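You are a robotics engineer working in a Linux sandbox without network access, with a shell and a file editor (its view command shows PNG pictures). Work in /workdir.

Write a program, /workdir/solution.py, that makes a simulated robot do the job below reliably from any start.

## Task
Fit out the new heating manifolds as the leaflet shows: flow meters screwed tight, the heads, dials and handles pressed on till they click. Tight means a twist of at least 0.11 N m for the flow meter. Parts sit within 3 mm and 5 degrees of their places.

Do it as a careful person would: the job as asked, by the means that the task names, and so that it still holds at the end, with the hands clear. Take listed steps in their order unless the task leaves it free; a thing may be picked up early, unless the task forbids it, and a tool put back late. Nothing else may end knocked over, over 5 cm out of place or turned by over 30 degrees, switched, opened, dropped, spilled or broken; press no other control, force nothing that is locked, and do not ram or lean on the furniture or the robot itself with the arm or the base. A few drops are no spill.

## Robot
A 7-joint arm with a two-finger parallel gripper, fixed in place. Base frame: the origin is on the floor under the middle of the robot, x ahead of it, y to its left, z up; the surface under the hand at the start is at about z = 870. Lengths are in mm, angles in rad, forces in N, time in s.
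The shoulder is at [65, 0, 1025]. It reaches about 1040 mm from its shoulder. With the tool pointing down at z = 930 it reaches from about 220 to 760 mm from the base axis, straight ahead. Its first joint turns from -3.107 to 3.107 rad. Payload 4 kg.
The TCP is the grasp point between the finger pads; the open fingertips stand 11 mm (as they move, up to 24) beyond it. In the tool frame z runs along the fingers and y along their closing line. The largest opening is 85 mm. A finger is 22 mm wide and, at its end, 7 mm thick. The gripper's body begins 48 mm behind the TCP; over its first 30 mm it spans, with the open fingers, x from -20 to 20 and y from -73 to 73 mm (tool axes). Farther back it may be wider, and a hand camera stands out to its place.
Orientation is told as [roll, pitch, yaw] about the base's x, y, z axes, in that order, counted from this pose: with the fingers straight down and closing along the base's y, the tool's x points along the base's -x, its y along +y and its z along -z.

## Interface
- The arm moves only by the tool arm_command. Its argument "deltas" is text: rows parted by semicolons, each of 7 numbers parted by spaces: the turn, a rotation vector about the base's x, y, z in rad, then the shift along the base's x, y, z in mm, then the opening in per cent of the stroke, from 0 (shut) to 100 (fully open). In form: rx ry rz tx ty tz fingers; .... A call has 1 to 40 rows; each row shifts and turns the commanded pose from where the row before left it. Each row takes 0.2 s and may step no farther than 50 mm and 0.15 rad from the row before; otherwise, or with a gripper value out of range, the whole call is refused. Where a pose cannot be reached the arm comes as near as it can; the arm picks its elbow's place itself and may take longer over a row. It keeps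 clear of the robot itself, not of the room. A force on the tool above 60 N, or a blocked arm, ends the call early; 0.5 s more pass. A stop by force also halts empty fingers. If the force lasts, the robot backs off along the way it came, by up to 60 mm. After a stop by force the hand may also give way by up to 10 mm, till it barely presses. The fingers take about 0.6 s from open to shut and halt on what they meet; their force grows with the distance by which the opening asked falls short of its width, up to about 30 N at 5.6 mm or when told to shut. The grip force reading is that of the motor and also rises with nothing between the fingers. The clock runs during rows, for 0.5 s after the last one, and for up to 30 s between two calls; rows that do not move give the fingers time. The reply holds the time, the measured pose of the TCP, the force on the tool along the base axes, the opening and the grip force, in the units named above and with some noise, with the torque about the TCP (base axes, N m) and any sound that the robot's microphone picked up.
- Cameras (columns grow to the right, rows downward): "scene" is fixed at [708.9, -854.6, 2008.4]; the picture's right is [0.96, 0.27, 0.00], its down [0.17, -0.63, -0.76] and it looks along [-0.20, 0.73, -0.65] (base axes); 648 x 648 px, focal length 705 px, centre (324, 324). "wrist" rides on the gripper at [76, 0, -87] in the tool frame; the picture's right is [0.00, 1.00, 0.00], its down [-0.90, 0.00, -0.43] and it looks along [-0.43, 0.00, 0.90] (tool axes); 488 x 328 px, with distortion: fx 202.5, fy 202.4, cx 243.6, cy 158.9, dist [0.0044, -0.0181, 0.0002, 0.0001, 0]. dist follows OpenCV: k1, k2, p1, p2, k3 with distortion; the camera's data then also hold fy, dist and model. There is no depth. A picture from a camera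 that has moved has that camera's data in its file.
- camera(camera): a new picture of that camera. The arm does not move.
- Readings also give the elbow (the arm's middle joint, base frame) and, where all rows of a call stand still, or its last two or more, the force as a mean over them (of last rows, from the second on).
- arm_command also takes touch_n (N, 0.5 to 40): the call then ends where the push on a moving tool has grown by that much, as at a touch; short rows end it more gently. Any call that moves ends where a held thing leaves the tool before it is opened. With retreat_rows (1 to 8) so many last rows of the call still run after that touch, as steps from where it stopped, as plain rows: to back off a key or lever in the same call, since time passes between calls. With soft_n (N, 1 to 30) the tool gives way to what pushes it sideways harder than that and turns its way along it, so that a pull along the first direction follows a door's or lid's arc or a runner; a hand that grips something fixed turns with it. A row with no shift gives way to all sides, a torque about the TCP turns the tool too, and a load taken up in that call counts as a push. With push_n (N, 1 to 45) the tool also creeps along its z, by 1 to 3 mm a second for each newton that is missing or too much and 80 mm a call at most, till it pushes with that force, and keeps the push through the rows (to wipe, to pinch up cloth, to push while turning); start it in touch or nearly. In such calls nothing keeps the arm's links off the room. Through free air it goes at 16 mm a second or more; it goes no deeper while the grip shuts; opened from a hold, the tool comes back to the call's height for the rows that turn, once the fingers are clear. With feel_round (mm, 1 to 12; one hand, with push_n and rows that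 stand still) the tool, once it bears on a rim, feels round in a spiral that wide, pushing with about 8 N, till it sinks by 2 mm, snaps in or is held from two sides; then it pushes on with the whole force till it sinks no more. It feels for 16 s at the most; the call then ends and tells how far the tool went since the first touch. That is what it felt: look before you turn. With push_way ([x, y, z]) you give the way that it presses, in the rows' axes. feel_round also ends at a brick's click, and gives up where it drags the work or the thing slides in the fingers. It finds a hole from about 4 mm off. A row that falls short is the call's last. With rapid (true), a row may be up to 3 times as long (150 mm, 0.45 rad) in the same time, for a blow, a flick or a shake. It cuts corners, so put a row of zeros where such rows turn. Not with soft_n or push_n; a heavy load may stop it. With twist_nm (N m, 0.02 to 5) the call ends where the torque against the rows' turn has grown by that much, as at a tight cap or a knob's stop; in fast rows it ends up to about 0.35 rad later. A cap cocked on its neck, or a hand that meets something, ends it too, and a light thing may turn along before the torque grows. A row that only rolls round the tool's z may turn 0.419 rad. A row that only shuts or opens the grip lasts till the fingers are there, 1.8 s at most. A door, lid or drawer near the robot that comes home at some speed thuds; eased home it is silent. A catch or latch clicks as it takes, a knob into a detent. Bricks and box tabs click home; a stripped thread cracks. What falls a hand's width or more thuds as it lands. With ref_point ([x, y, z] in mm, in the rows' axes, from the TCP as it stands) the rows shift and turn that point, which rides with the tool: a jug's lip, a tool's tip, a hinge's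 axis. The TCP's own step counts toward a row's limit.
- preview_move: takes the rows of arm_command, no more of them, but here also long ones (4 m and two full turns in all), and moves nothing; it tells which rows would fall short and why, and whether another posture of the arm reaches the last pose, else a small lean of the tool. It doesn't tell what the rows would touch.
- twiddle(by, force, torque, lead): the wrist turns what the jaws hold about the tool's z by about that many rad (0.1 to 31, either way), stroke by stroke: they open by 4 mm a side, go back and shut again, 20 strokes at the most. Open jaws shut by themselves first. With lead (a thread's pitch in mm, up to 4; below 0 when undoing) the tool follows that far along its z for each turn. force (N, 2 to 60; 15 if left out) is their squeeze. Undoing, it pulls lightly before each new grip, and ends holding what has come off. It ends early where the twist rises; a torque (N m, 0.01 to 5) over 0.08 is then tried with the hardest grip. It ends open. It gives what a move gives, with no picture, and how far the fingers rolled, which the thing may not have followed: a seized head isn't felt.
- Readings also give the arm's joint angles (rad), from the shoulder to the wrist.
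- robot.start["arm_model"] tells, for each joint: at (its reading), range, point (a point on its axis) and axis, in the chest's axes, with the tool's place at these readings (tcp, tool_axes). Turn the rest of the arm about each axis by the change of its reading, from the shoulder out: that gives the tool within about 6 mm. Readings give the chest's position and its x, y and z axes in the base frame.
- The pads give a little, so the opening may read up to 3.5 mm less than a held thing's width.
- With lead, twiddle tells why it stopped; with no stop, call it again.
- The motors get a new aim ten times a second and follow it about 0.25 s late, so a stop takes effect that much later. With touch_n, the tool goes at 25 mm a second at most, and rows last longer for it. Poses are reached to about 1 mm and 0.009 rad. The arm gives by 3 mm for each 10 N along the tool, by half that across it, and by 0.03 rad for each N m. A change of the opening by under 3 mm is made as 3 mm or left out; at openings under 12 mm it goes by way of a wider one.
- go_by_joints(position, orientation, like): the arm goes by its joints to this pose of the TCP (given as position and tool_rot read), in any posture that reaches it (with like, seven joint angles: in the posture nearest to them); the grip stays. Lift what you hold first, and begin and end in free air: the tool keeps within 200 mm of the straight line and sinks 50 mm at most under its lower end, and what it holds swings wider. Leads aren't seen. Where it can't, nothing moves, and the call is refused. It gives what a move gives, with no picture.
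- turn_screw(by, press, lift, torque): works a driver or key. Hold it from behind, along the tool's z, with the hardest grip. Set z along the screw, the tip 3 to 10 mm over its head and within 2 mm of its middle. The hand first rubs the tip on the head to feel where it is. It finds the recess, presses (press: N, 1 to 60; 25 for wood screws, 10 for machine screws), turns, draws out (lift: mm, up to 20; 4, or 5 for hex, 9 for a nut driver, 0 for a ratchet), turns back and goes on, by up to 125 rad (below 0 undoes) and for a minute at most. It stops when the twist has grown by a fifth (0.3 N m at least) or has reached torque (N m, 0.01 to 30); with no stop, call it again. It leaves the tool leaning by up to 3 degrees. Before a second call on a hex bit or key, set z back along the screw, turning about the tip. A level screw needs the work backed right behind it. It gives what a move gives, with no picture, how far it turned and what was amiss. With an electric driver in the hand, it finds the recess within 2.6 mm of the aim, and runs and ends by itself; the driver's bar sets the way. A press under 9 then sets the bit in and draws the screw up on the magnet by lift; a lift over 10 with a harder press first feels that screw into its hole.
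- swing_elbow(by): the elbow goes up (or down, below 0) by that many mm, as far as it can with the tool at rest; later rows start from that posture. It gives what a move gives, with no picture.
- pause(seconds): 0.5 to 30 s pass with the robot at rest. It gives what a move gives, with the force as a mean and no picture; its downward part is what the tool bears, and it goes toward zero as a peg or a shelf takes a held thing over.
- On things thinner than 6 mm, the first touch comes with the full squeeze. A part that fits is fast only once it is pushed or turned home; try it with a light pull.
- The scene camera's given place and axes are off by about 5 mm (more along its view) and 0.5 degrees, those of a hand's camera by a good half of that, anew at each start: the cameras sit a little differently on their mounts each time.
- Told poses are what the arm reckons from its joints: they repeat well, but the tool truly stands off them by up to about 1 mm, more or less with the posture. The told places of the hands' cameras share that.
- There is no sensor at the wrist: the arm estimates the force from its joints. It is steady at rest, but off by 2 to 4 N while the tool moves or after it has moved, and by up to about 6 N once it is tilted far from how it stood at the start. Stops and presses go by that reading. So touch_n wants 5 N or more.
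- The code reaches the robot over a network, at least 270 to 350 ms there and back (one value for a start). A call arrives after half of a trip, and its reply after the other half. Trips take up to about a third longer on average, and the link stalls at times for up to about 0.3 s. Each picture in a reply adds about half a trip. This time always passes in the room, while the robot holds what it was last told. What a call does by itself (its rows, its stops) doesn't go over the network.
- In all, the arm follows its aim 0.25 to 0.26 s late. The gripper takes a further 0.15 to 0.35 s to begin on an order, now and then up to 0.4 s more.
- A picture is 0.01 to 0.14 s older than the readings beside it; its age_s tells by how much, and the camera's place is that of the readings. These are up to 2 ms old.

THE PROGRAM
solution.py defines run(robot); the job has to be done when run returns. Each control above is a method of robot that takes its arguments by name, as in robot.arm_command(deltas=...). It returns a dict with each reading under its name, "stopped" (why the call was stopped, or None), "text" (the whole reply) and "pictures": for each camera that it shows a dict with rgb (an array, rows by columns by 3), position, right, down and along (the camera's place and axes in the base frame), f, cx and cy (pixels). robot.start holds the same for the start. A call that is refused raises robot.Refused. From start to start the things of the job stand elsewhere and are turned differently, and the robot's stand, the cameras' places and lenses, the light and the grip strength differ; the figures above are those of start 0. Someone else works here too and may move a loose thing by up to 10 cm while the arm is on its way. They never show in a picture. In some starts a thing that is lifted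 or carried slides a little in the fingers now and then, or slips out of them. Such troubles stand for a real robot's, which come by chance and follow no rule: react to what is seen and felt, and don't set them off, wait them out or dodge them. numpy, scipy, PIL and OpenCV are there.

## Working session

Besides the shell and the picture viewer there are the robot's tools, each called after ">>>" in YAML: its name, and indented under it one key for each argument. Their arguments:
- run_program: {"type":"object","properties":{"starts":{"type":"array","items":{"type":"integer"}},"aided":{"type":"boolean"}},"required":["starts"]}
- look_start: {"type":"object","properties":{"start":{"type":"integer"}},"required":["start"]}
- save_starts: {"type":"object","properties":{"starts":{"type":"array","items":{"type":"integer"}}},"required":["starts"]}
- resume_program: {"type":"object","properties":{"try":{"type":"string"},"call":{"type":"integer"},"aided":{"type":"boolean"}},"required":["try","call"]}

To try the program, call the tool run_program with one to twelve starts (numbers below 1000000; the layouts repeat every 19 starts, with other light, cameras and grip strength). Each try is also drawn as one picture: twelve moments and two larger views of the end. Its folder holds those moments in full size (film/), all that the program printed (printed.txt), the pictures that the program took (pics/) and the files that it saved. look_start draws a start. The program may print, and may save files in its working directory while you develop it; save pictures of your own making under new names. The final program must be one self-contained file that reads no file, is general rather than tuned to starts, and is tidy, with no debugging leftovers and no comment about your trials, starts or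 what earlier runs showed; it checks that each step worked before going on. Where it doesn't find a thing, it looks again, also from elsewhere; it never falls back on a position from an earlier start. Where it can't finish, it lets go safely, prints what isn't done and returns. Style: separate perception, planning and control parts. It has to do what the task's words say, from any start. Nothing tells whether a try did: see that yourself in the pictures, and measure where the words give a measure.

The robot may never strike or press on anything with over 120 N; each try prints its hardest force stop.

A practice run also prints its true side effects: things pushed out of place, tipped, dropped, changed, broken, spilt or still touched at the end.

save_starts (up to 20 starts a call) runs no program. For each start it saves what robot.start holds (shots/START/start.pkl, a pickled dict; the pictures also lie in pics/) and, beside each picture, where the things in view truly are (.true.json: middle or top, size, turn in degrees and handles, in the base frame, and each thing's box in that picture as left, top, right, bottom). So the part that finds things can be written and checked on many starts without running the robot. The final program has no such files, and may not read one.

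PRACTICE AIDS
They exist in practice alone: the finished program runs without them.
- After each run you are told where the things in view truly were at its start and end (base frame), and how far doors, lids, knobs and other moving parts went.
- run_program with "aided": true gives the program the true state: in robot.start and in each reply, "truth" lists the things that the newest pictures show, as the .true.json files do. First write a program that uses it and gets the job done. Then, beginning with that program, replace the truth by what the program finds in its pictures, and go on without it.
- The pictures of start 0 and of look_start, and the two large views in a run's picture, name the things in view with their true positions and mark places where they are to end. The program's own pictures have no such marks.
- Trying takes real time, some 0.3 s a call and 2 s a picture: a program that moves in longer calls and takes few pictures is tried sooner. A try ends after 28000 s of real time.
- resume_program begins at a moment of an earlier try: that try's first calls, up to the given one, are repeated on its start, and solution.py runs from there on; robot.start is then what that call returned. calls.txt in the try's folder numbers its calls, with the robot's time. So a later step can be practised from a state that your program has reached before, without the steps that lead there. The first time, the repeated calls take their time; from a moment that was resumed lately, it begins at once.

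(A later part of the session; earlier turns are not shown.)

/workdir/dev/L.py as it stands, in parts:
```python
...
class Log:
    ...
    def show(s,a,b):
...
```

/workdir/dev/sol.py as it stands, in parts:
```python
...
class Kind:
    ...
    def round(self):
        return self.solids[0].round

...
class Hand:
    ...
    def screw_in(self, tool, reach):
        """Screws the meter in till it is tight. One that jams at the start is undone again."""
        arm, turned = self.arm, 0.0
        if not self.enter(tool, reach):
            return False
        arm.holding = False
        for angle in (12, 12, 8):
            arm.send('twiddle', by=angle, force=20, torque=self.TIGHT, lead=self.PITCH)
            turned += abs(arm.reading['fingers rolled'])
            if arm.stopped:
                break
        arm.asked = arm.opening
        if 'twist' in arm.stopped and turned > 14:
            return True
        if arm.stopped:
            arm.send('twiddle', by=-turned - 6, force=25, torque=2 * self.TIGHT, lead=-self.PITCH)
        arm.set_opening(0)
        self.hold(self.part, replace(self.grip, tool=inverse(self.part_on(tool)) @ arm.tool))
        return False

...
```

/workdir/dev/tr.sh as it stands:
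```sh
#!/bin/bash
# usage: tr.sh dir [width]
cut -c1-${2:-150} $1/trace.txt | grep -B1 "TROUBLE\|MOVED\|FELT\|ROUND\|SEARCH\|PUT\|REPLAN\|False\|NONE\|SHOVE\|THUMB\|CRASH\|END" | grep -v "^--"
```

>>> run_program:
  starts: [0,10,12,17,3,6,7,8]
  aided: true

```text
start 0: the program ran to its end; ended at 3782 s after 1773 calls; force stops 0; side effects: none; picture: runs/019_start0/film.png
truly, at the start (base frame, mm): valve insert middle [292.0, 478.0, 888.0], turned 49.0 degrees; valve insert middle [146.0, 354.0, 888.0], turned -173.0 degrees; valve insert middle [-51.0, 535.0, 888.0], turned -155.0 degrees; valve insert middle [-30.0, 510.0, 881.0], turned 36.0 degrees; flow meter middle [238.0, 302.0, 895.0], turned 149.0 degrees; valve head middle [629.0, -11.0, 890.0], turned 9.0 degrees; flow meter middle [190.0, 396.0, 883.0], turned 149.0 degrees; valve head middle [600.0, 171.0, 890.0], turned 51.0 degrees; flow meter middle [226.0, 505.0, 883.0], turned 142.0 degrees; valve head middle [680.0, 77.0, 890.0], turned 174.0 degrees; flow meter middle [332.0, 425.0, 883.0], turned 19.0 degrees; valve head middle [511.0, 326.0, 890.0], turned -133.0 degrees; dial thermometer middle [11.0, 589.0, 886.0], turned -47.0 degrees; wing handle middle [703.0, -171.0, 878.0], turned 109.0 degrees; dial thermometer middle [102.0, 582.0, 886.0], turned -70.0 degrees; wing handle middle [786.0, 69.0, 878.0], turned -126.0 degrees
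truly, at the end (base frame, mm): flow meter middle [337.0, 146.0, 967.0], turned 27.0 degrees; valve head middle [379.0, 224.0, 964.0], turned -46.0 degrees; flow meter middle [581.0, 26.0, 883.0], turned 13.0 degrees; valve head middle [344.0, 259.0, 964.0], turned -96.0 degrees; flow meter middle [267.0, 217.0, 967.0], turned 135.0 degrees; valve head middle [450.0, 152.0, 964.0], turned 93.0 degrees; flow meter middle [302.0, 182.0, 967.0], turned 34.0 degrees; valve head middle [414.0, 188.0, 964.0], turned -80.0 degrees; dial thermometer middle [226.0, 258.0, 946.0], turned 86.0 degrees; wing handle middle [180.0, 304.0, 950.0], turned -45.0 degrees; dial thermometer middle [285.0, 317.0, 946.0], turned 16.0 degrees; wing handle middle [239.0, 363.0, 950.0], turned -45.0 degrees; nickel bars drawer middle [399.0, 655.0, 1063.0], slid to 0.0 (shut 0.0, open 160.0); brass pulls drawer middle [399.0, 655.0, 1145.0], slid to 0.0 (shut 0.0, open 160.0); brackets drawer middle [524.0, 530.0, 1063.0], slid to 0.0 (shut 0.0, open 160.0); dowels drawer middle [524.0, 530.0, 1145.0], slid to 0.0 (shut 0.0, open 160.0)
truly, parts that move: nickel bars drawer slides from 0 (shut) to 160 (open) mm: 0 at the start, 0 to 0 on the way, 0 at the end; mending drawer slides from 0 (shut) to 160 (open) mm: 0 at the start, 0 to 0 on the way, 0 at the end; mirror plates drawer slides from 0 (shut) to 160 (open) mm: 0 at the start, 0 to 0 on the way, 0 at the end; coach screws drawer slides from 0 (shut) to 160 (open) mm: 0 at the start, 0 to 0 on the way, 0 at the end; wedges drawer slides from 0 (shut) to 160 (open) mm: 0 at the start, 0 to 0 on the way, 0 at the end; top bolts drawer slides from 0 (shut) to 160 (open) mm: 0 at the start, 0 to 0 on the way, 0 at the end; washers drawer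 slides from 0 (shut) to 160 (open) mm: 0 at the start, 0 to 0 on the way, 0 at the end; keys drawer slides from 0 (shut) to 160 (open) mm: -0 at the start, -0 to -0 on the way, -0 at the end
Not fitted: flow meter.

start 10: the program ran to its end; ended at 2827 s after 1120 calls; force stops 0; side effects: none; picture: runs/019_start10/film.png
truly, at the start (base frame, mm): valve insert middle [561.0, 203.0, 888.0], turned -97.0 degrees; valve insert middle [545.0, 305.0, 888.0], turned 87.0 degrees; valve insert middle [289.0, 295.0, 888.0], turned -17.0 degrees; valve insert middle [519.0, 208.0, 888.0], turned 100.0 degrees; flow meter middle [503.0, 459.0, 883.0], turned 110.0 degrees; valve head middle [424.0, -200.0, 890.0], turned 117.0 degrees; flow meter middle [423.0, 540.0, 883.0], turned 178.0 degrees; valve head middle [520.0, 16.0, 890.0], turned 88.0 degrees; flow meter middle [457.0, 226.0, 895.0], turned -94.0 degrees; valve head middle [331.0, -287.0, 890.0], turned -56.0 degrees; flow meter middle [310.0, 533.0, 883.0], turned 177.0 degrees; valve head middle [465.0, -396.0, 890.0], turned 49.0 degrees; dial thermometer middle [433.0, 304.0, 883.0], turned 43.0 degrees; wing handle middle [613.0, -213.0, 878.0], turned 52.0 degrees; dial thermometer middle [529.0, 378.0, 886.0], turned 145.0 degrees; wing handle middle [323.0, -172.0, 878.0], turned 33.0 degrees
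truly, at the end (base frame, mm): flow meter middle [342.0, 115.0, 967.0], turned -33.0 degrees; valve head middle [426.0, 89.0, 964.0], turned 132.0 degrees; flow meter middle [342.0, 65.0, 967.0], turned 127.0 degrees; valve head middle [426.0, -10.0, 964.0], turned -7.0 degrees; flow meter middle [342.0, 15.0, 967.0], turned -168.0 degrees; valve head middle [426.0, 39.0, 964.0], turned -23.0 degrees; flow meter middle [342.0, -35.0, 967.0], turned -86.0 degrees; valve head middle [426.0, -60.0, 964.0], turned 109.0 degrees; dial thermometer middle [342.0, 173.0, 946.0], turned 38.0 degrees; wing handle middle [342.0, 238.0, 950.0], turned -90.0 degrees; dial thermometer middle [426.0, 173.0, 946.0], turned -79.0 degrees; wing handle middle [426.0, 238.0, 950.0], turned -90.0 degrees; nickel bars drawer middle [746.0, 331.0, 1063.0], slid to 0.0 (shut 0.0, open 160.0); brass pulls drawer middle [746.0, 331.0, 1145.0], slid to 0.0 (shut 0.0, open 160.0); brackets drawer middle [746.0, 154.0, 1063.0], slid to 0.0 (shut 0.0, open 160.0); dowels drawer middle [746.0, 154.0, 1145.0], slid to 0.0 (shut 0.0, open 160.0)
truly, parts that move: nickel bars drawer slides from 0 (shut) to 160 (open) mm: 0 at the start, 0 to 0 on the way, 0 at the end; brass pulls drawer slides from 0 (shut) to 160 (open) mm: 0 at the start, 0 to 0 on the way, 0 at the end; brackets drawer slides from 0 (shut) to 160 (open) mm: 0 at the start, 0 to 0 on the way, 0 at the end; dowels drawer slides from 0 (shut) to 160 (open) mm: 0 at the start, 0 to 0 on the way, 0 at the end
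All parts are fitted.

start 12: the program ran to its end; ended at 2805 s after 1161 calls; force stops 0; side effects: none; picture: runs/019_start12/film.png
truly, at the start (base frame, mm): valve insert middle [516.0, 306.0, 888.0], turned -70.0 degrees; valve insert middle [713.0, 158.0, 888.0], turned -98.0 degrees; valve insert middle [658.0, 351.0, 888.0], turned -139.0 degrees; valve insert middle [640.0, 211.0, 888.0], turned -97.0 degrees; flow meter middle [413.0, 272.0, 895.0], turned -86.0 degrees; valve head middle [508.0, -335.0, 890.0], turned 167.0 degrees; flow meter middle [477.0, 267.0, 895.0], turned -104.0 degrees; valve head middle [648.0, -304.0, 890.0], turned 104.0 degrees; flow meter middle [662.0, 489.0, 883.0], turned -39.0 degrees; valve head middle [429.0, -411.0, 890.0], turned 78.0 degrees; flow meter middle [483.0, 194.0, 895.0], turned 122.0 degrees; valve head middle [659.0, -41.0, 890.0], turned 100.0 degrees; dial thermometer middle [684.0, 434.0, 886.0], turned 93.0 degrees; wing handle middle [663.0, -141.0, 878.0], turned 69.0 degrees; dial thermometer middle [421.0, 568.0, 886.0], turned 77.0 degrees; wing handle middle [583.0, -123.0, 878.0], turned 116.0 degrees
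truly, at the end (base frame, mm): flow meter middle [442.0, 15.0, 967.0], turned 145.0 degrees; valve head middle [526.0, -10.0, 964.0], turned -47.0 degrees; flow meter middle [442.0, 115.0, 967.0], turned -57.0 degrees; valve head middle [526.0, -60.0, 964.0], turned 131.0 degrees; flow meter middle [442.0, 65.0, 967.0], turned 104.0 degrees; valve head middle [526.0, 90.0, 964.0], turned -78.0 degrees; flow meter middle [442.0, -35.0, 967.0], turned 153.0 degrees; valve head middle [526.0, 40.0, 964.0], turned -48.0 degrees; dial thermometer middle [442.0, 173.0, 946.0], turned -96.0 degrees; wing handle middle [442.0, 238.0, 950.0], turned 90.0 degrees; dial thermometer middle [526.0, 173.0, 946.0], turned -95.0 degrees; wing handle middle [526.0, 238.0, 950.0], turned 90.0 degrees; brackets drawer middle [846.0, 154.0, 1063.0], slid to 0.0 (shut 0.0, open 160.0); dowels drawer middle [846.0, 154.0, 1145.0], slid to 0.0 (shut 0.0, open 160.0); coach screws drawer middle [846.0, 154.0, 981.0], slid to 0.0 (shut 0.0, open 160.0); blocks drawer middle [846.0, 18.0, 1063.0], slid to 0.0 (shut 0.0, open 160.0)
truly, parts that move: brackets drawer slides from 0 (shut) to 160 (open) mm: 0 at the start, 0 to 0 on the way, 0 at the end; dowels drawer slides from 0 (shut) to 160 (open) mm: 0 at the start, 0 to 0 on the way, 0 at the end; coach screws drawer slides from 0 (shut) to 160 (open) mm: 0 at the start, 0 to 0 on the way, 0 at the end; blocks drawer slides from 0 (shut) to 160 (open) mm: 0 at the start, 0 to 0 on the way, 0 at the end
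All parts are fitted.

start 17: the program ran to its end; ended at 2613 s after 1087 calls; force stops 0; side effects: none; picture: runs/019_start17/film.png
truly, at the start (base frame, mm): valve insert middle [667.0, -49.0, 888.0], turned -31.0 degrees; valve insert middle [384.0, 49.0, 888.0], turned -124.0 degrees; valve insert middle [376.0, 145.0, 888.0], turned -126.0 degrees; valve insert middle [712.0, 55.0, 888.0], turned -145.0 degrees; flow meter middle [478.0, -12.0, 895.0], turned -101.0 degrees; valve head middle [384.0, -356.0, 890.0], turned 115.0 degrees; flow meter middle [601.0, -85.0, 883.0], turned -99.0 degrees; valve head middle [650.0, -264.0, 890.0], turned -147.0 degrees; flow meter middle [595.0, 2.0, 883.0], turned -54.0 degrees; valve head middle [487.0, -565.0, 890.0], turned -12.0 degrees; flow meter middle [548.0, 322.0, 883.0], turned 7.0 degrees; valve head middle [531.0, -371.0, 890.0], turned 72.0 degrees; dial thermometer middle [663.0, 158.0, 886.0], turned -150.0 degrees; wing handle middle [583.0, -525.0, 878.0], turned 58.0 degrees; dial thermometer middle [390.0, 364.0, 886.0], turned -97.0 degrees; wing handle middle [422.0, -494.0, 878.0], turned 174.0 degrees
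truly, at the end (base frame, mm): flow meter middle [442.0, -235.0, 967.0], turned 131.0 degrees; valve head middle [526.0, -110.0, 964.0], turned -60.0 degrees; flow meter middle [442.0, -85.0, 967.0], turned -165.0 degrees; valve head middle [526.0, -210.0, 964.0], turned 133.0 degrees; flow meter middle [442.0, -135.0, 967.0], turned 58.0 degrees; valve head middle [526.0, -260.0, 964.0], turned 162.0 degrees; flow meter middle [442.0, -185.0, 967.0], turned -30.0 degrees; valve head middle [526.0, -160.0, 964.0], turned -16.0 degrees; dial thermometer middle [442.0, -27.0, 946.0], turned -159.0 degrees; wing handle middle [442.0, 38.0, 950.0], turned -90.0 degrees; dial thermometer middle [526.0, -27.0, 946.0], turned -132.0 degrees; wing handle middle [526.0, 38.0, 950.0], turned 90.0 degrees; brackets drawer middle [846.0, -46.0, 1063.0], slid to 0.0 (shut 0.0, open 160.0); dowels drawer middle [846.0, -46.0, 1145.0], slid to 0.0 (shut 0.0, open 160.0); coach screws drawer middle [846.0, -46.0, 981.0], slid to 0.0 (shut 0.0, open 160.0); blocks drawer middle [846.0, -182.0, 1063.0], slid to 0.0 (shut 0.0, open 160.0)
truly, parts that move: brackets drawer slides from 0 (shut) to 160 (open) mm: 0 at the start, 0 to 0 on the way, 0 at the end; dowels drawer slides from 0 (shut) to 160 (open) mm: 0 at the start, 0 to 0 on the way, 0 at the end; coach screws drawer slides from 0 (shut) to 160 (open) mm: 0 at the start, 0 to 0 on the way, 0 at the end; blocks drawer slides from 0 (shut) to 160 (open) mm: 0 at the start, 0 to 0 on the way, 0 at the end
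All parts are fitted.

start 3: the program ran to its end; ended at 2050 s after 812 calls; force stops 0; side effects: none; picture: runs/019_start3/film.png
truly, at the start (base frame, mm): valve insert middle [441.0, 460.0, 888.0], turned 117.0 degrees; valve insert middle [630.0, 127.0, 888.0], turned -172.0 degrees; valve insert middle [614.0, 323.0, 888.0], turned -84.0 degrees; valve insert middle [376.0, 468.0, 888.0], turned 128.0 degrees; flow meter middle [529.0, 21.0, 883.0], turned -96.0 degrees; valve head middle [417.0, -406.0, 890.0], turned -81.0 degrees; flow meter middle [569.0, 392.0, 883.0], turned -55.0 degrees; valve head middle [552.0, -248.0, 890.0], turned -112.0 degrees; flow meter middle [536.0, -72.0, 883.0], turned -6.0 degrees; valve head middle [428.0, -536.0, 890.0], turned 92.0 degrees; flow meter middle [598.0, -11.0, 883.0], turned -67.0 degrees; valve head middle [519.0, -377.0, 890.0], turned 32.0 degrees; dial thermometer middle [365.0, 204.0, 883.0], turned 74.0 degrees; wing handle middle [361.0, -512.0, 878.0], turned 170.0 degrees; dial thermometer middle [593.0, 195.0, 886.0], turned -49.0 degrees; wing handle middle [451.0, -296.0, 878.0], turned 52.0 degrees
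truly, at the end (base frame, mm): flow meter middle [392.0, -85.0, 967.0], turned 93.0 degrees; valve head middle [476.0, -110.0, 964.0], turned 152.0 degrees; flow meter middle [392.0, -135.0, 967.0], turned 53.0 degrees; valve head middle [476.0, -10.0, 964.0], turned 149.0 degrees; flow meter middle [392.0, 15.0, 967.0], turned -73.0 degrees; valve head middle [476.0, -160.0, 964.0], turned -69.0 degrees; flow meter middle [392.0, -35.0, 967.0], turned 83.0 degrees; valve head middle [476.0, -60.0, 964.0], turned -160.0 degrees; dial thermometer middle [392.0, 73.0, 946.0], turned 119.0 degrees; wing handle middle [392.0, 138.0, 950.0], turned -90.0 degrees; dial thermometer middle [476.0, 73.0, 946.0], turned 56.0 degrees; wing handle middle [476.0, 138.0, 950.0], turned -90.0 degrees; nickel bars drawer middle [796.0, 231.0, 1063.0], slid to 0.0 (shut 0.0, open 160.0); brass pulls drawer middle [796.0, 231.0, 1145.0], slid to 0.0 (shut 0.0, open 160.0); brackets drawer middle [796.0, 54.0, 1063.0], slid to 0.0 (shut 0.0, open 160.0); dowels drawer middle [796.0, 54.0, 1145.0], slid to 0.0 (shut 0.0, open 160.0)
truly, parts that move: nickel bars drawer slides from 0 (shut) to 160 (open) mm: 0 at the start, 0 to 0 on the way, 0 at the end; brass pulls drawer slides from 0 (shut) to 160 (open) mm: 0 at the start, 0 to 0 on the way, 0 at the end; brackets drawer slides from 0 (shut) to 160 (open) mm: 0 at the start, 0 to 0 on the way, 0 at the end; dowels drawer slides from 0 (shut) to 160 (open) mm: 0 at the start, 0 to 0 on the way, 0 at the end
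All parts are fitted.

start 6: the program ran to its end; ended at 2023 s after 784 calls; force stops 0; side effects: none; picture: runs/019_start6/film.png
truly, at the start (base frame, mm): valve insert middle [526.0, -254.0, 888.0], turned 46.0 degrees; valve insert middle [580.0, -390.0, 888.0], turned 77.0 degrees; valve insert middle [506.0, -452.0, 888.0], turned 2.0 degrees; valve insert middle [692.0, -113.0, 888.0], turned 125.0 degrees; flow meter middle [533.0, -332.0, 883.0], turned -57.0 degrees; valve head middle [34.0, -685.0, 890.0], turned 176.0 degrees; flow meter middle [593.0, 7.0, 883.0], turned -67.0 degrees; valve head middle [227.0, -735.0, 890.0], turned -58.0 degrees; flow meter middle [674.0, -210.0, 883.0], turned -172.0 degrees; valve head middle [-10.0, -586.0, 890.0], turned -164.0 degrees; flow meter middle [400.0, -493.0, 883.0], turned 115.0 degrees; valve head middle [222.0, -585.0, 890.0], turned -19.0 degrees; dial thermometer middle [658.0, -52.0, 886.0], turned -6.0 degrees; wing handle middle [121.0, -698.0, 878.0], turned 47.0 degrees; dial thermometer middle [492.0, -147.0, 895.0], turned 165.0 degrees; wing handle middle [84.0, -531.0, 878.0], turned -29.0 degrees
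truly, at the end (base frame, mm): flow meter middle [323.0, -302.0, 967.0], turned -122.0 degrees; valve head middle [259.0, -485.0, 964.0], turned 44.0 degrees; flow meter middle [217.0, -408.0, 967.0], turned -133.0 degrees; valve head middle [294.0, -450.0, 964.0], turned -67.0 degrees; flow meter middle [288.0, -337.0, 967.0], turned 26.0 degrees; valve head middle [329.0, -414.0, 964.0], turned -105.0 degrees; flow meter middle [252.0, -373.0, 967.0], turned 30.0 degrees; valve head middle [365.0, -379.0, 964.0], turned 126.0 degrees; dial thermometer middle [364.0, -261.0, 946.0], turned -20.0 degrees; wing handle middle [410.0, -215.0, 950.0], turned 45.0 degrees; dial thermometer middle [424.0, -321.0, 946.0], turned 45.0 degrees; wing handle middle [470.0, -274.0, 950.0], turned -135.0 degrees; brackets drawer middle [636.0, -560.0, 1063.0], slid to 0.0 (shut 0.0, open 160.0); dowels drawer middle [636.0, -560.0, 1145.0], slid to 0.0 (shut 0.0, open 160.0); nickel bars drawer middle [761.0, -435.0, 1063.0], slid to 0.0 (shut 0.0, open 160.0); brass pulls drawer middle [761.0, -435.0, 1145.0], slid to 0.0 (shut 0.0, open 160.0)
truly, parts that move: brackets drawer slides from 0 (shut) to 160 (open) mm: 0 at the start, 0 to 0 on the way, 0 at the end; dowels drawer slides from 0 (shut) to 160 (open) mm: 0 at the start, 0 to 0 on the way, 0 at the end; nickel bars drawer slides from 0 (shut) to 160 (open) mm: 0 at the start, 0 to 0 on the way, 0 at the end; brass pulls drawer slides from 0 (shut) to 160 (open) mm: 0 at the start, 0 to 0 on the way, 0 at the end
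All parts are fitted.

start 7: the program ran to its end; ended at 2370 s after 946 calls; force stops 0; side effects: none; picture: runs/019_start7/film.png
truly, at the start (base frame, mm): valve insert middle [343.0, 633.0, 888.0], turned 18.0 degrees; valve insert middle [459.0, 535.0, 888.0], turned 151.0 degrees; valve insert middle [-9.0, 634.0, 888.0], turned -27.0 degrees; valve insert middle [201.0, 624.0, 888.0], turned -94.0 degrees; flow meter middle [163.0, 687.0, 883.0], turned -169.0 degrees; valve head middle [661.0, -88.0, 890.0], turned 169.0 degrees; flow meter middle [434.0, 407.0, 883.0], turned -11.0 degrees; valve head middle [644.0, 273.0, 890.0], turned -10.0 degrees; flow meter middle [258.0, 599.0, 883.0], turned -153.0 degrees; valve head middle [520.0, 25.0, 890.0], turned -43.0 degrees; flow meter middle [97.0, 709.0, 883.0], turned 43.0 degrees; valve head middle [414.0, 112.0, 890.0], turned -34.0 degrees; dial thermometer middle [251.0, 437.0, 898.0], turned 67.0 degrees; wing handle middle [574.0, 149.0, 878.0], turned -52.0 degrees; dial thermometer middle [356.0, 462.0, 886.0], turned 21.0 degrees; wing handle middle [696.0, 102.0, 878.0], turned -10.0 degrees
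truly, at the end (base frame, mm): flow meter middle [337.0, 288.0, 967.0], turned -86.0 degrees; valve head middle [485.0, 259.0, 964.0], turned 48.0 degrees; flow meter middle [408.0, 217.0, 967.0], turned 163.0 degrees; valve head middle [414.0, 330.0, 964.0], turned 173.0 degrees; flow meter middle [302.0, 323.0, 967.0], turned -72.0 degrees; valve head middle [450.0, 294.0, 964.0], turned -169.0 degrees; flow meter middle [373.0, 252.0, 967.0], turned 73.0 degrees; valve head middle [379.0, 365.0, 964.0], turned -151.0 degrees; dial thermometer middle [261.0, 364.0, 946.0], turned 103.0 degrees; wing handle middle [215.0, 410.0, 950.0], turned -45.0 degrees; dial thermometer middle [320.0, 424.0, 946.0], turned 109.0 degrees; wing handle middle [274.0, 470.0, 950.0], turned 135.0 degrees; nickel bars drawer middle [435.0, 761.0, 1063.0], slid to 0.0 (shut 0.0, open 160.0); brass pulls drawer middle [435.0, 761.0, 1145.0], slid to 0.0 (shut 0.0, open 160.0); brackets drawer middle [560.0, 636.0, 1063.0], slid to 0.0 (shut 0.0, open 160.0); dowels drawer middle [560.0, 636.0, 1145.0], slid to 0.0 (shut 0.0, open 160.0)
truly, parts that move: nickel bars drawer slides from 0 (shut) to 160 (open) mm: 0 at the start, 0 to 0 on the way, 0 at the end; brass pulls drawer slides from 0 (shut) to 160 (open) mm: 0 at the start, 0 to 0 on the way, 0 at the end; brackets drawer slides from 0 (shut) to 160 (open) mm: 0 at the start, 0 to 0 on the way, 0 at the end; dowels drawer slides from 0 (shut) to 160 (open) mm: 0 at the start, 0 to 0 on the way, 0 at the end
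All parts are fitted.

start 8: the program ran to its end; ended at 3512 s after 1511 calls; force stops 0; side effects: none; picture: runs/019_start8/film.png
truly, at the start (base frame, mm): valve insert middle [637.0, 340.0, 888.0], turned 20.0 degrees; valve insert middle [648.0, 189.0, 888.0], turned 58.0 degrees; valve insert middle [666.0, 259.0, 888.0], turned -12.0 degrees; valve insert middle [633.0, 139.0, 888.0], turned -141.0 degrees; flow meter middle [604.0, 410.0, 883.0], turned 90.0 degrees; valve head middle [632.0, -126.0, 890.0], turned 169.0 degrees; flow meter middle [598.0, 66.0, 883.0], turned 65.0 degrees; valve head middle [502.0, -405.0, 890.0], turned 91.0 degrees; flow meter middle [542.0, 432.0, 883.0], turned -123.0 degrees; valve head middle [620.0, -440.0, 890.0], turned -152.0 degrees; flow meter middle [591.0, 6.0, 884.0], turned -49.0 degrees; valve head middle [509.0, -497.0, 890.0], turned 176.0 degrees; dial thermometer middle [484.0, 124.0, 898.0], turned -32.0 degrees; wing handle middle [566.0, -258.0, 878.0], turned -172.0 degrees; dial thermometer middle [421.0, 467.0, 886.0], turned -32.0 degrees; wing handle middle [432.0, -469.0, 878.0], turned 165.0 degrees
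truly, at the end (base frame, mm): valve insert middle [492.0, -87.0, 899.0], turned -149.0 degrees; flow meter middle [442.0, -85.0, 967.0], turned 13.0 degrees; valve head middle [526.0, -10.0, 964.0], turned 157.0 degrees; flow meter middle [442.0, 15.0, 967.0], turned 173.0 degrees; valve head middle [526.0, -160.0, 964.0], turned 156.0 degrees; flow meter middle [442.0, -135.0, 971.0], turned -49.0 degrees; valve head middle [526.0, -110.0, 964.0], turned -148.0 degrees; flow meter middle [442.0, -35.0, 967.0], turned -85.0 degrees; valve head middle [526.0, -60.0, 964.0], turned -167.0 degrees; dial thermometer middle [442.0, 73.0, 946.0], turned 87.0 degrees; wing handle middle [442.0, 138.0, 950.0], turned 90.0 degrees; dial thermometer middle [526.0, 73.0, 946.0], turned 135.0 degrees; wing handle middle [526.0, 138.0, 950.0], turned -90.0 degrees; beech dowel middle [831.0, 29.0, 1133.0], turned -94.0 degrees; brackets drawer middle [846.0, 54.0, 1063.0], slid to 0.0 (shut 0.0, open 160.0); dowels drawer middle [846.0, 54.0, 1145.0], slid to 0.0 (shut 0.0, open 160.0)
truly, parts that move: nickel bars drawer slides from 0 (shut) to 160 (open) mm: 0 at the start, 0 to 0 on the way, 0 at the end; brackets drawer slides from 0 (shut) to 160 (open) mm: 0 at the start, 0 to 0 on the way, 0 at the end; coach screws drawer slides from 0 (shut) to 160 (open) mm: 0 at the start, 0 to 0 on the way, 0 at the end; blue packer drawer slides from 0 (shut) to 160 (open) mm: 0 at the start, 0 to 0 on the way, 0 at the end; keys drawer slides from 0 (shut) to 160 (open) mm: -0 at the start, -0 to -0 on the way, -0 at the end; inserts drawer slides from 0 (shut) to 160 (open) mm: 0 at the start, 0 to 0 on the way, 0 at the end; washers drawer slides from 0 (shut) to 160 (open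) mm: 0 at the start, 0 to 0 on the way, 0 at the end; red packer drawer slides from 0 (shut) to 160 (open) mm: 0 at the start, 0 to 0 on the way, 0 at the end
Not fitted: flow meter.
```

```bash
cd /workdir/runs; ../dev/tr.sh 019_start8 135 | head -90
```

```text
170 380s   reach TRUE[1.6,1.2,-0.0] t0 short 1.3
179 403s   inhand MOVED [-9.2 -0.1 11.3] [-0. -8. -0.] m0.68 TRUE[-0.3,-0.3,-0.1] t1
538 1250s   lowered 14.5 
539 1255s   FELT : it sank and bears again, or is h 
563 1304s   lowered 8.6 
564 1322s   FELT  
615 1526s   lowered 9.2 
616 1528s   FELT : it sank and bears again, or is h 
664 1724s   lowered 3.6 
668 1899s   screw_in False 13.7  
670 1902s   TROUBLE in advance Trouble the flow meter has twisted in the fingers at [-42, -208, 124] ['fit', 'check_hold']
670 1902s   PUT ASIDE
670 1902s   REPLAN hole [17, 167, 12]
671 1904s   TROUBLE in put_aside Slip the part slipped out of the fingers at [-42, -208, 216] ['approach', 'travel']
675 1911s   ROUND flow meter  meter[-41,-207,92] t0 m0.95
683 1924s   reach TRUE[0.5,0.9,0.3] t0 short 0.5
688 1932s   TROUBLE in advance Trouble the flow meter could not be lifted at [-42, -207, 160] ['take']
699 1948s   reach TRUE[0.5,0.8,0.3] t0 short 0.6
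704 1956s   TROUBLE in advance Trouble the flow meter could not be lifted at [-42, -208, 159] ['take']
718 1984s   reach TRUE[-0.7,-0.8,0.3] t0 short 1.0
723 1993s   TROUBLE in advance Trouble the flow meter could not be lifted at [-42, -208, 160] ['take']
736 2015s   reach TRUE[-0.9,-0.8,0.3] t0 short 0.7
741 2023s   TROUBLE in advance Trouble the flow meter could not be lifted at [-43, -207, 160] ['take']
756 2055s   reach TRUE[-1.3,-0.1,0.3] t0 short 0.6
761 2065s   TROUBLE in advance Trouble the flow meter could not be lifted at [-43, -207, 159] ['take']
775 2094s   reach TRUE[1.0,0.6,0.3] t0 short 0.6
780 2102s   TROUBLE in advance Trouble the flow meter could not be lifted at [-41, -207, 160] ['take']
792 2121s   reach TRUE[1.1,0.2,0.3] t0 short 0.8
797 2130s   TROUBLE in advance Trouble the flow meter could not be lifted at [-41, -208, 160] ['take']
810 2153s   reach TRUE[-0.2,-1.3,0.3] t0 short 0.4
815 2162s   TROUBLE in advance Trouble the flow meter could not be lifted at [-43, -207, 160] ['take']
829 2186s   reach TRUE[-1.4,0.1,0.3] t0 short 0.8
834 2195s   TROUBLE in advance Trouble the flow meter could not be lifted at [-43, -208, 160] ['take']
848 2222s   reach TRUE[1.0,-0.3,0.3] t0 short 1.0
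853 2230s   TROUBLE in advance Trouble the flow meter could not be lifted at [-42, -207, 159] ['take']
868 2258s   reach TRUE[-0.3,1.0,0.3] t0 short 0.8
873 2267s   TROUBLE in advance Trouble the flow meter could not be lifted at [-42, -207, 160] ['take']
886 2292s   reach TRUE[0.0,-1.1,0.3] t0 short 1.2
891 2300s   TROUBLE in advance Trouble the flow meter could not be lifted at [-41, -207, 160] ['take']
904 2320s   reach TRUE[1.1,-0.9,0.3] t0 short 1.0
909 2329s   TROUBLE in advance Trouble the flow meter could not be lifted at [-42, -208, 160] ['take']
926 2363s   reach TRUE[-1.1,0.7,0.3] t0 short 0.9
931 2371s   TROUBLE in advance Trouble the flow meter could not be lifted at [-42, -207, 160] ['take']
946 2406s   reach TRUE[0.3,0.8,0.3] t0 short 0.3
951 2414s   TROUBLE in advance Trouble the flow meter could not be lifted at [-42, -208, 160] ['take']
965 2443s   reach TRUE[-0.8,-0.6,0.2] t0 short 0.7
970 2451s   TROUBLE in advance Trouble the flow meter could not be lifted at [-42, -208, 160] ['take']
1065 2651s   lowered 11.3 
1066 2654s   FELT : it sank and bears again, or is h snap
1113 2751s   lowered 8.4 
1114 2754s   FELT : it sank and bears again, or is h 
1140 2804s   lowered 8.6 
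1141 2808s   FELT : it sank and bears again, or is h snap
1171 2873s   reach TRUE[-0.6,-1.0,0.3] t0 short 0.7
1176 2881s   TROUBLE in advance Trouble the flow meter could not be lifted at [-42, -208, 160] ['take']
1190 2910s   reach TRUE[-1.2,-0.1,0.3] t0 short 0.5
1195 2919s   TROUBLE in advance Trouble the flow meter could not be lifted at [-41, -209, 159] ['take']
1209 2948s   reach TRUE[0.7,0.7,0.3] t0 short 0.9
1214 2956s   TROUBLE in advance Trouble the flow meter could not be lifted at [-42, -208, 160] ['take']
1225 2974s   reach TRUE[0.9,0.5,0.3] t0 short 0.7
1230 2983s   TROUBLE in advance Trouble the flow meter could not be lifted at [-42, -208, 159] ['take']
1243 3008s   reach TRUE[-0.4,-1.1,0.3] t0 short 1.3
1248 3016s   TROUBLE in advance Trouble the flow meter could not be lifted at [-42, -208, 160] ['take']
1260 3038s   reach TRUE[1.1,0.3,0.3] t0 short 1.0
1265 3046s   TROUBLE in advance Trouble the flow meter could not be lifted at [-42, -208, 160] ['take']
1277 3065s   reach TRUE[1.0,-0.6,0.3] t0 short 0.3
1282 3073s   TROUBLE in advance Trouble the flow meter could not be lifted at [-41, -208, 160] ['take']
1299 3105s   reach TRUE[-1.1,-0.0,0.3] t0 short 0.6
1304 3114s   TROUBLE in advance Trouble the flow meter could not be lifted at [-42, -207, 160] ['take']
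1321 3152s   reach TRUE[-0.5,0.9,0.3] t0 short 0.8
1326 3160s   TROUBLE in advance Trouble the flow meter could not be lifted at [-42, -208, 160] ['take']
1341 3192s   reach TRUE[0.9,-0.4,0.3] t0 short 0.4
1346 3200s   TROUBLE in advance Trouble the flow meter could not be lifted at [-41, -207, 160] ['take']
1361 3228s   reach TRUE[-0.6,1.1,0.3] t0 short 0.5
1366 3236s   TROUBLE in advance Trouble the flow meter could not be lifted at [-42, -208, 160] ['take']
1379 3261s   reach TRUE[0.0,-1.0,0.3] t0 short 0.3
1384 3269s   TROUBLE in advance Trouble the flow meter could not be lifted at [-42, -208, 160] ['take']
1396 3289s   reach TRUE[0.7,-1.0,0.3] t0 short 0.7
1401 3298s   TROUBLE in advance Trouble the flow meter could not be lifted at [-41, -208, 160] ['take']
1418 3332s   reach TRUE[-1.1,0.6,0.3] t0 short 0.5
1423 3340s   TROUBLE in advance Trouble the flow meter could not be lifted at [-42, -207, 160] ['take']
1438 3370s   reach TRUE[-1.2,-0.2,0.3] t0 short 0.9
1443 3378s   TROUBLE in advance Trouble the flow meter could not be lifted at [-42, -207, 160] ['take']
1456 3405s   reach TRUE[1.0,0.1,0.3] t0 short 0.6
1461 3414s   TROUBLE in advance Trouble the flow meter could not be lifted at [-43, -207, 160] ['take']
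1473 3434s   reach TRUE[0.8,0.7,0.3] t0 short 0.6
1478 3442s   TROUBLE in advance Trouble the flow meter could not be lifted at [-43, -208, 160] ['take']
1492 3471s   reach TRUE[-0.9,-0.6,0.3] t0 short 0.5
1497 3479s   TROUBLE in advance Trouble the flow meter could not be lifted at [-42, -208, 160] ['take']
1509 3505s   seat 15 True TRUE[0.2,1.4,0.1] t0
```

```bash
cd /workdir/dev; export OMP_NUM_THREADS=1; python - <<'E'
from L import *
np.set_printoptions(suppress=True,linewidth=200)
L=Log('19_8')
for n in range(660,672):
    name,kw,r=L.calls[n]
    if name=='twiddle': print(n,kw,'\n   ',r['text'][:900].replace('\n',' | '))
    else: L.show(n,n)
L.show(684,688)
print([ (n,round(r['fingers rolled'],1),(r['stopped'] or '')[:25]) for n,(name,kw,r) in L.calls.items() if name=='twiddle'])
E
grep -n "insert" ../runs/019_start8/trace.txt | head; sed -n '/^150 /,/^200 /p' ../runs/019_start8/trace.txt | head -5; grep -n "seat [0-3] " ../runs/019_start8/trace.txt
```

```text
660 go_by_ {} [ -42.4 -208.6  204.9] z [ 0. -0. -1.] F [0.3, -0.4, 1.4] w 26.7 {}
661 arm_co {} [ -41.4 -207.4  144.9] z [-0. -0. -1.] F [-1.2, -1.1, 2.6] w 26.7 {"joints allow a turn about the tool's z of": [1.92, -5.411]}
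662 camera 
663 arm_co {} [ -42.2 -208.5  144.9] z [ 0.01  0.   -1.  ] F [-1.7, -1.4, 2.6] w 26.7 {"joints allow a turn about the tool's z of": [1.92, -5.411]}
664 arm_co {'touch_n': 7.0} [ -42.3 -207.5  113.8] z [ 0.  0. -1.] F [-1.5, -2.6, 2.0] w 26.7 {'stopped': "stopped in row 16: the force on the tool changed by as much as was asked; the commanded pose now lies on the row's line, as far along as 
665 {'by': 12, 'force': 20, 'torque': 0.25, 'lead': 1.5} 
    time: 1775.5 | position: [441.1, -135.4, 984.2] | tool_rot: [0.004, -0.009, -1.005] | ft_force: [-1.1, -0.9, -0.4] | mean force: [-1.22, -0.9, -0.47] | torque: [0.01, 0.08, -0.16] | grip_width: 39.3 | finger_force: 0.1 | joint angles: [0.581, 0.675, 1.543, 1.759, -0.691, 1.398, -3.06] | elbow: [291.0, 137.9, 1348.9] | chest position: [0.1, 0.2, 1024.9] | chest axes: [[1.0, 0.0, 0.0], [0.0, 1.0, 0.0], [0.0, 0.0, 1.0]] | fingers rolled: 12.008 | strokes: 5
666 {'by': 12, 'force': 20, 'torque': 0.25, 'lead': 1.5} 
    time: 1821.9 | position: [441.5, -136.9, 989.6] | tool_rot: [-0.003, 0.004, 2.133] | ft_force: [-2.1, -0.7, 1.2] | mean force: [-1.66, -1.2, 2.01] | torque: [-0.01, -0.28, -0.28] | grip_width: 16.8 | finger_force: 35.6 | joint angles: [0.162, 0.316, 0.677, 1.731, -0.215, 1.164, -0.433] | elbow: [193.8, 14.9, 1422.9] | chest position: [0.1, 0.2, 1024.9] | chest axes: [[1.0, 0.0, 0.0], [0.0, 1.0, 0.0], [0.0, 0.0, 1.0]] | fingers rolled: 6.283 | strokes: 3 | stopped: the grip shut on nothing
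667 {'by': -24.291, 'force': 25, 'torque': 0.5, 'lead': -1.5} 
    time: 1897.5 | position: [441.1, -136.0, 993.8] | tool_rot: [0.002, 0.005, -0.658] | ft_force: [-1.0, -0.5, 1.0] | mean force: [-1.01, -0.51, 0.99] | torque: [0.04, 0.02, -0.14] | grip_width: 25.7 | finger_force: 0.0 | joint angles: [-0.531, 0.298, -0.239, 1.689, 0.072, 1.168, 2.758] | elbow: [162.0, -67.0, 1428.1] | chest position: [0.1, 0.2, 1024.9] | chest axes: [[1.0, 0.0, 0.0], [0.0, 1.0, 0.0], [0.0, 0.0, 1.0]] | fingers rolled: -16.057 | strokes: 6
668 arm_co {} [ -41.9 -207.6  123.9] z [-0.  0. -1.] F [-1.0, -0.6, 1.1] w 16.8 {"joints allow a turn about the tool's z of": [6.283, -0.349]}
669 arm_co {} [ -41.9 -207.6  123.9] z [-0.  0. -1.] F [-1.0, -0.4, 1.1] w 16.8 {"joints allow a turn about the tool's z of": [6.283, -0.349]}
670 arm_co {'touch_n': 20} [ -41.9 -207.6  123.9] z [-0.  0. -1.] F [-1.2, -0.4, 0.8] w 16.8 {'stopped': "stopped in row 5: the force on the tool changed by as much as was asked; the commanded pose now lies on the row's line, as far along as t
671 arm_co {} [ -41.7 -208.2  215.8] z [ 0.  0. -1.] F [-0.4, -2.1, 2.3] w 0.0 {'stopped': 'stopped in row 3: the held thing left the tool; the commanded pose is now the measured one', "joints allow a turn about the tool's z of":
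684 arm_co {} [ -41.8 -207.8  114.8] z [-0.  0. -1.] F [-2.0, -1.8, 1.5] w 26.4 {"joints allow a turn about the tool's z of": [6.283, -0.698]}
685 arm_co {'touch_n': 18} [ -41.8 -207.8  114.9] z [-0.  0. -1.] F [-0.7, -1.6, 0.8] w 26.4 {'stopped': "stopped in row 4: the force on the tool changed by as much as was asked; the commanded pose now lies on the row's line, as far along as t
686 arm_co {'touch_n': 18} [ -41.7 -207.8  114.9] z [-0.  0. -1.] F [-1.8, -2.5, 1.0] w 26.4 {"joints allow a turn about the tool's z of": [6.283, -0.698]}
687 arm_co {} [ -41.2 -207.2  114.7] z [-0.  0. -1.] F [-0.9, -1.6, 1.2] w 43.2 {"joints allow a turn about the tool's z of": [6.283, -0.698]}
688 arm_co {} [ -42.1 -207.3  159.9] z [ 0.  0. -1.] F [-1.3, -0.7, 0.6] w 43.2 {"joints allow a turn about the tool's z of": [6.283, -0.698]}
[(494, 12.0, ''), (495, 6.6, 'the twist at the wrist ro'), (565, 12.0, ''), (566, 6.8, 'the twist at the wrist ro'), (617, 12.0, ''), (618, 6.8, 'the twist at the wrist ro'), (665, 12.0, ''), (666, 6.3, 'the grip shut on nothing'), (667, -16.1, '')]
18:141 318s plan insert[165,116,20] t0 m0.92 TRUE[-0.6,2.0,-0.0] t0 c1.1 w22/38 sl0 lean0 -> fit0 [42, -83] 0.4s
23:164 367s plan insert[149,66,20] t0 m0.95 TRUE[-0.0,2.2,-0.0] t0 c1.1 w22/38 sl0 lean0 -> fit0 [42, -133] 0.3s
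28:186 415s plan insert[183,186,20] t0 m0.89 TRUE[-0.8,2.2,-0.0] t0 c1.1 w22/38 sl0 lean0 -> fit0 [42, -183] 0.2s
33:210 467s plan insert[154,267,20] t0 m0.91 TRUE[-0.9,1.7,0.0] t0 c1.1 w22/38 sl0 lean0 -> fit0 [42, -233] 0.3s
22:161 363s   seat 0 True TRUE[0.6,1.6,-0.4] t0
27:184 411s   seat 1 True TRUE[0.8,51.6,-0.4] t0
32:208 463s   seat 2 True TRUE[0.9,1.6,-0.4] t0
37:234 524s   seat 3 True TRUE[1.0,1.6,-0.4] t0
```

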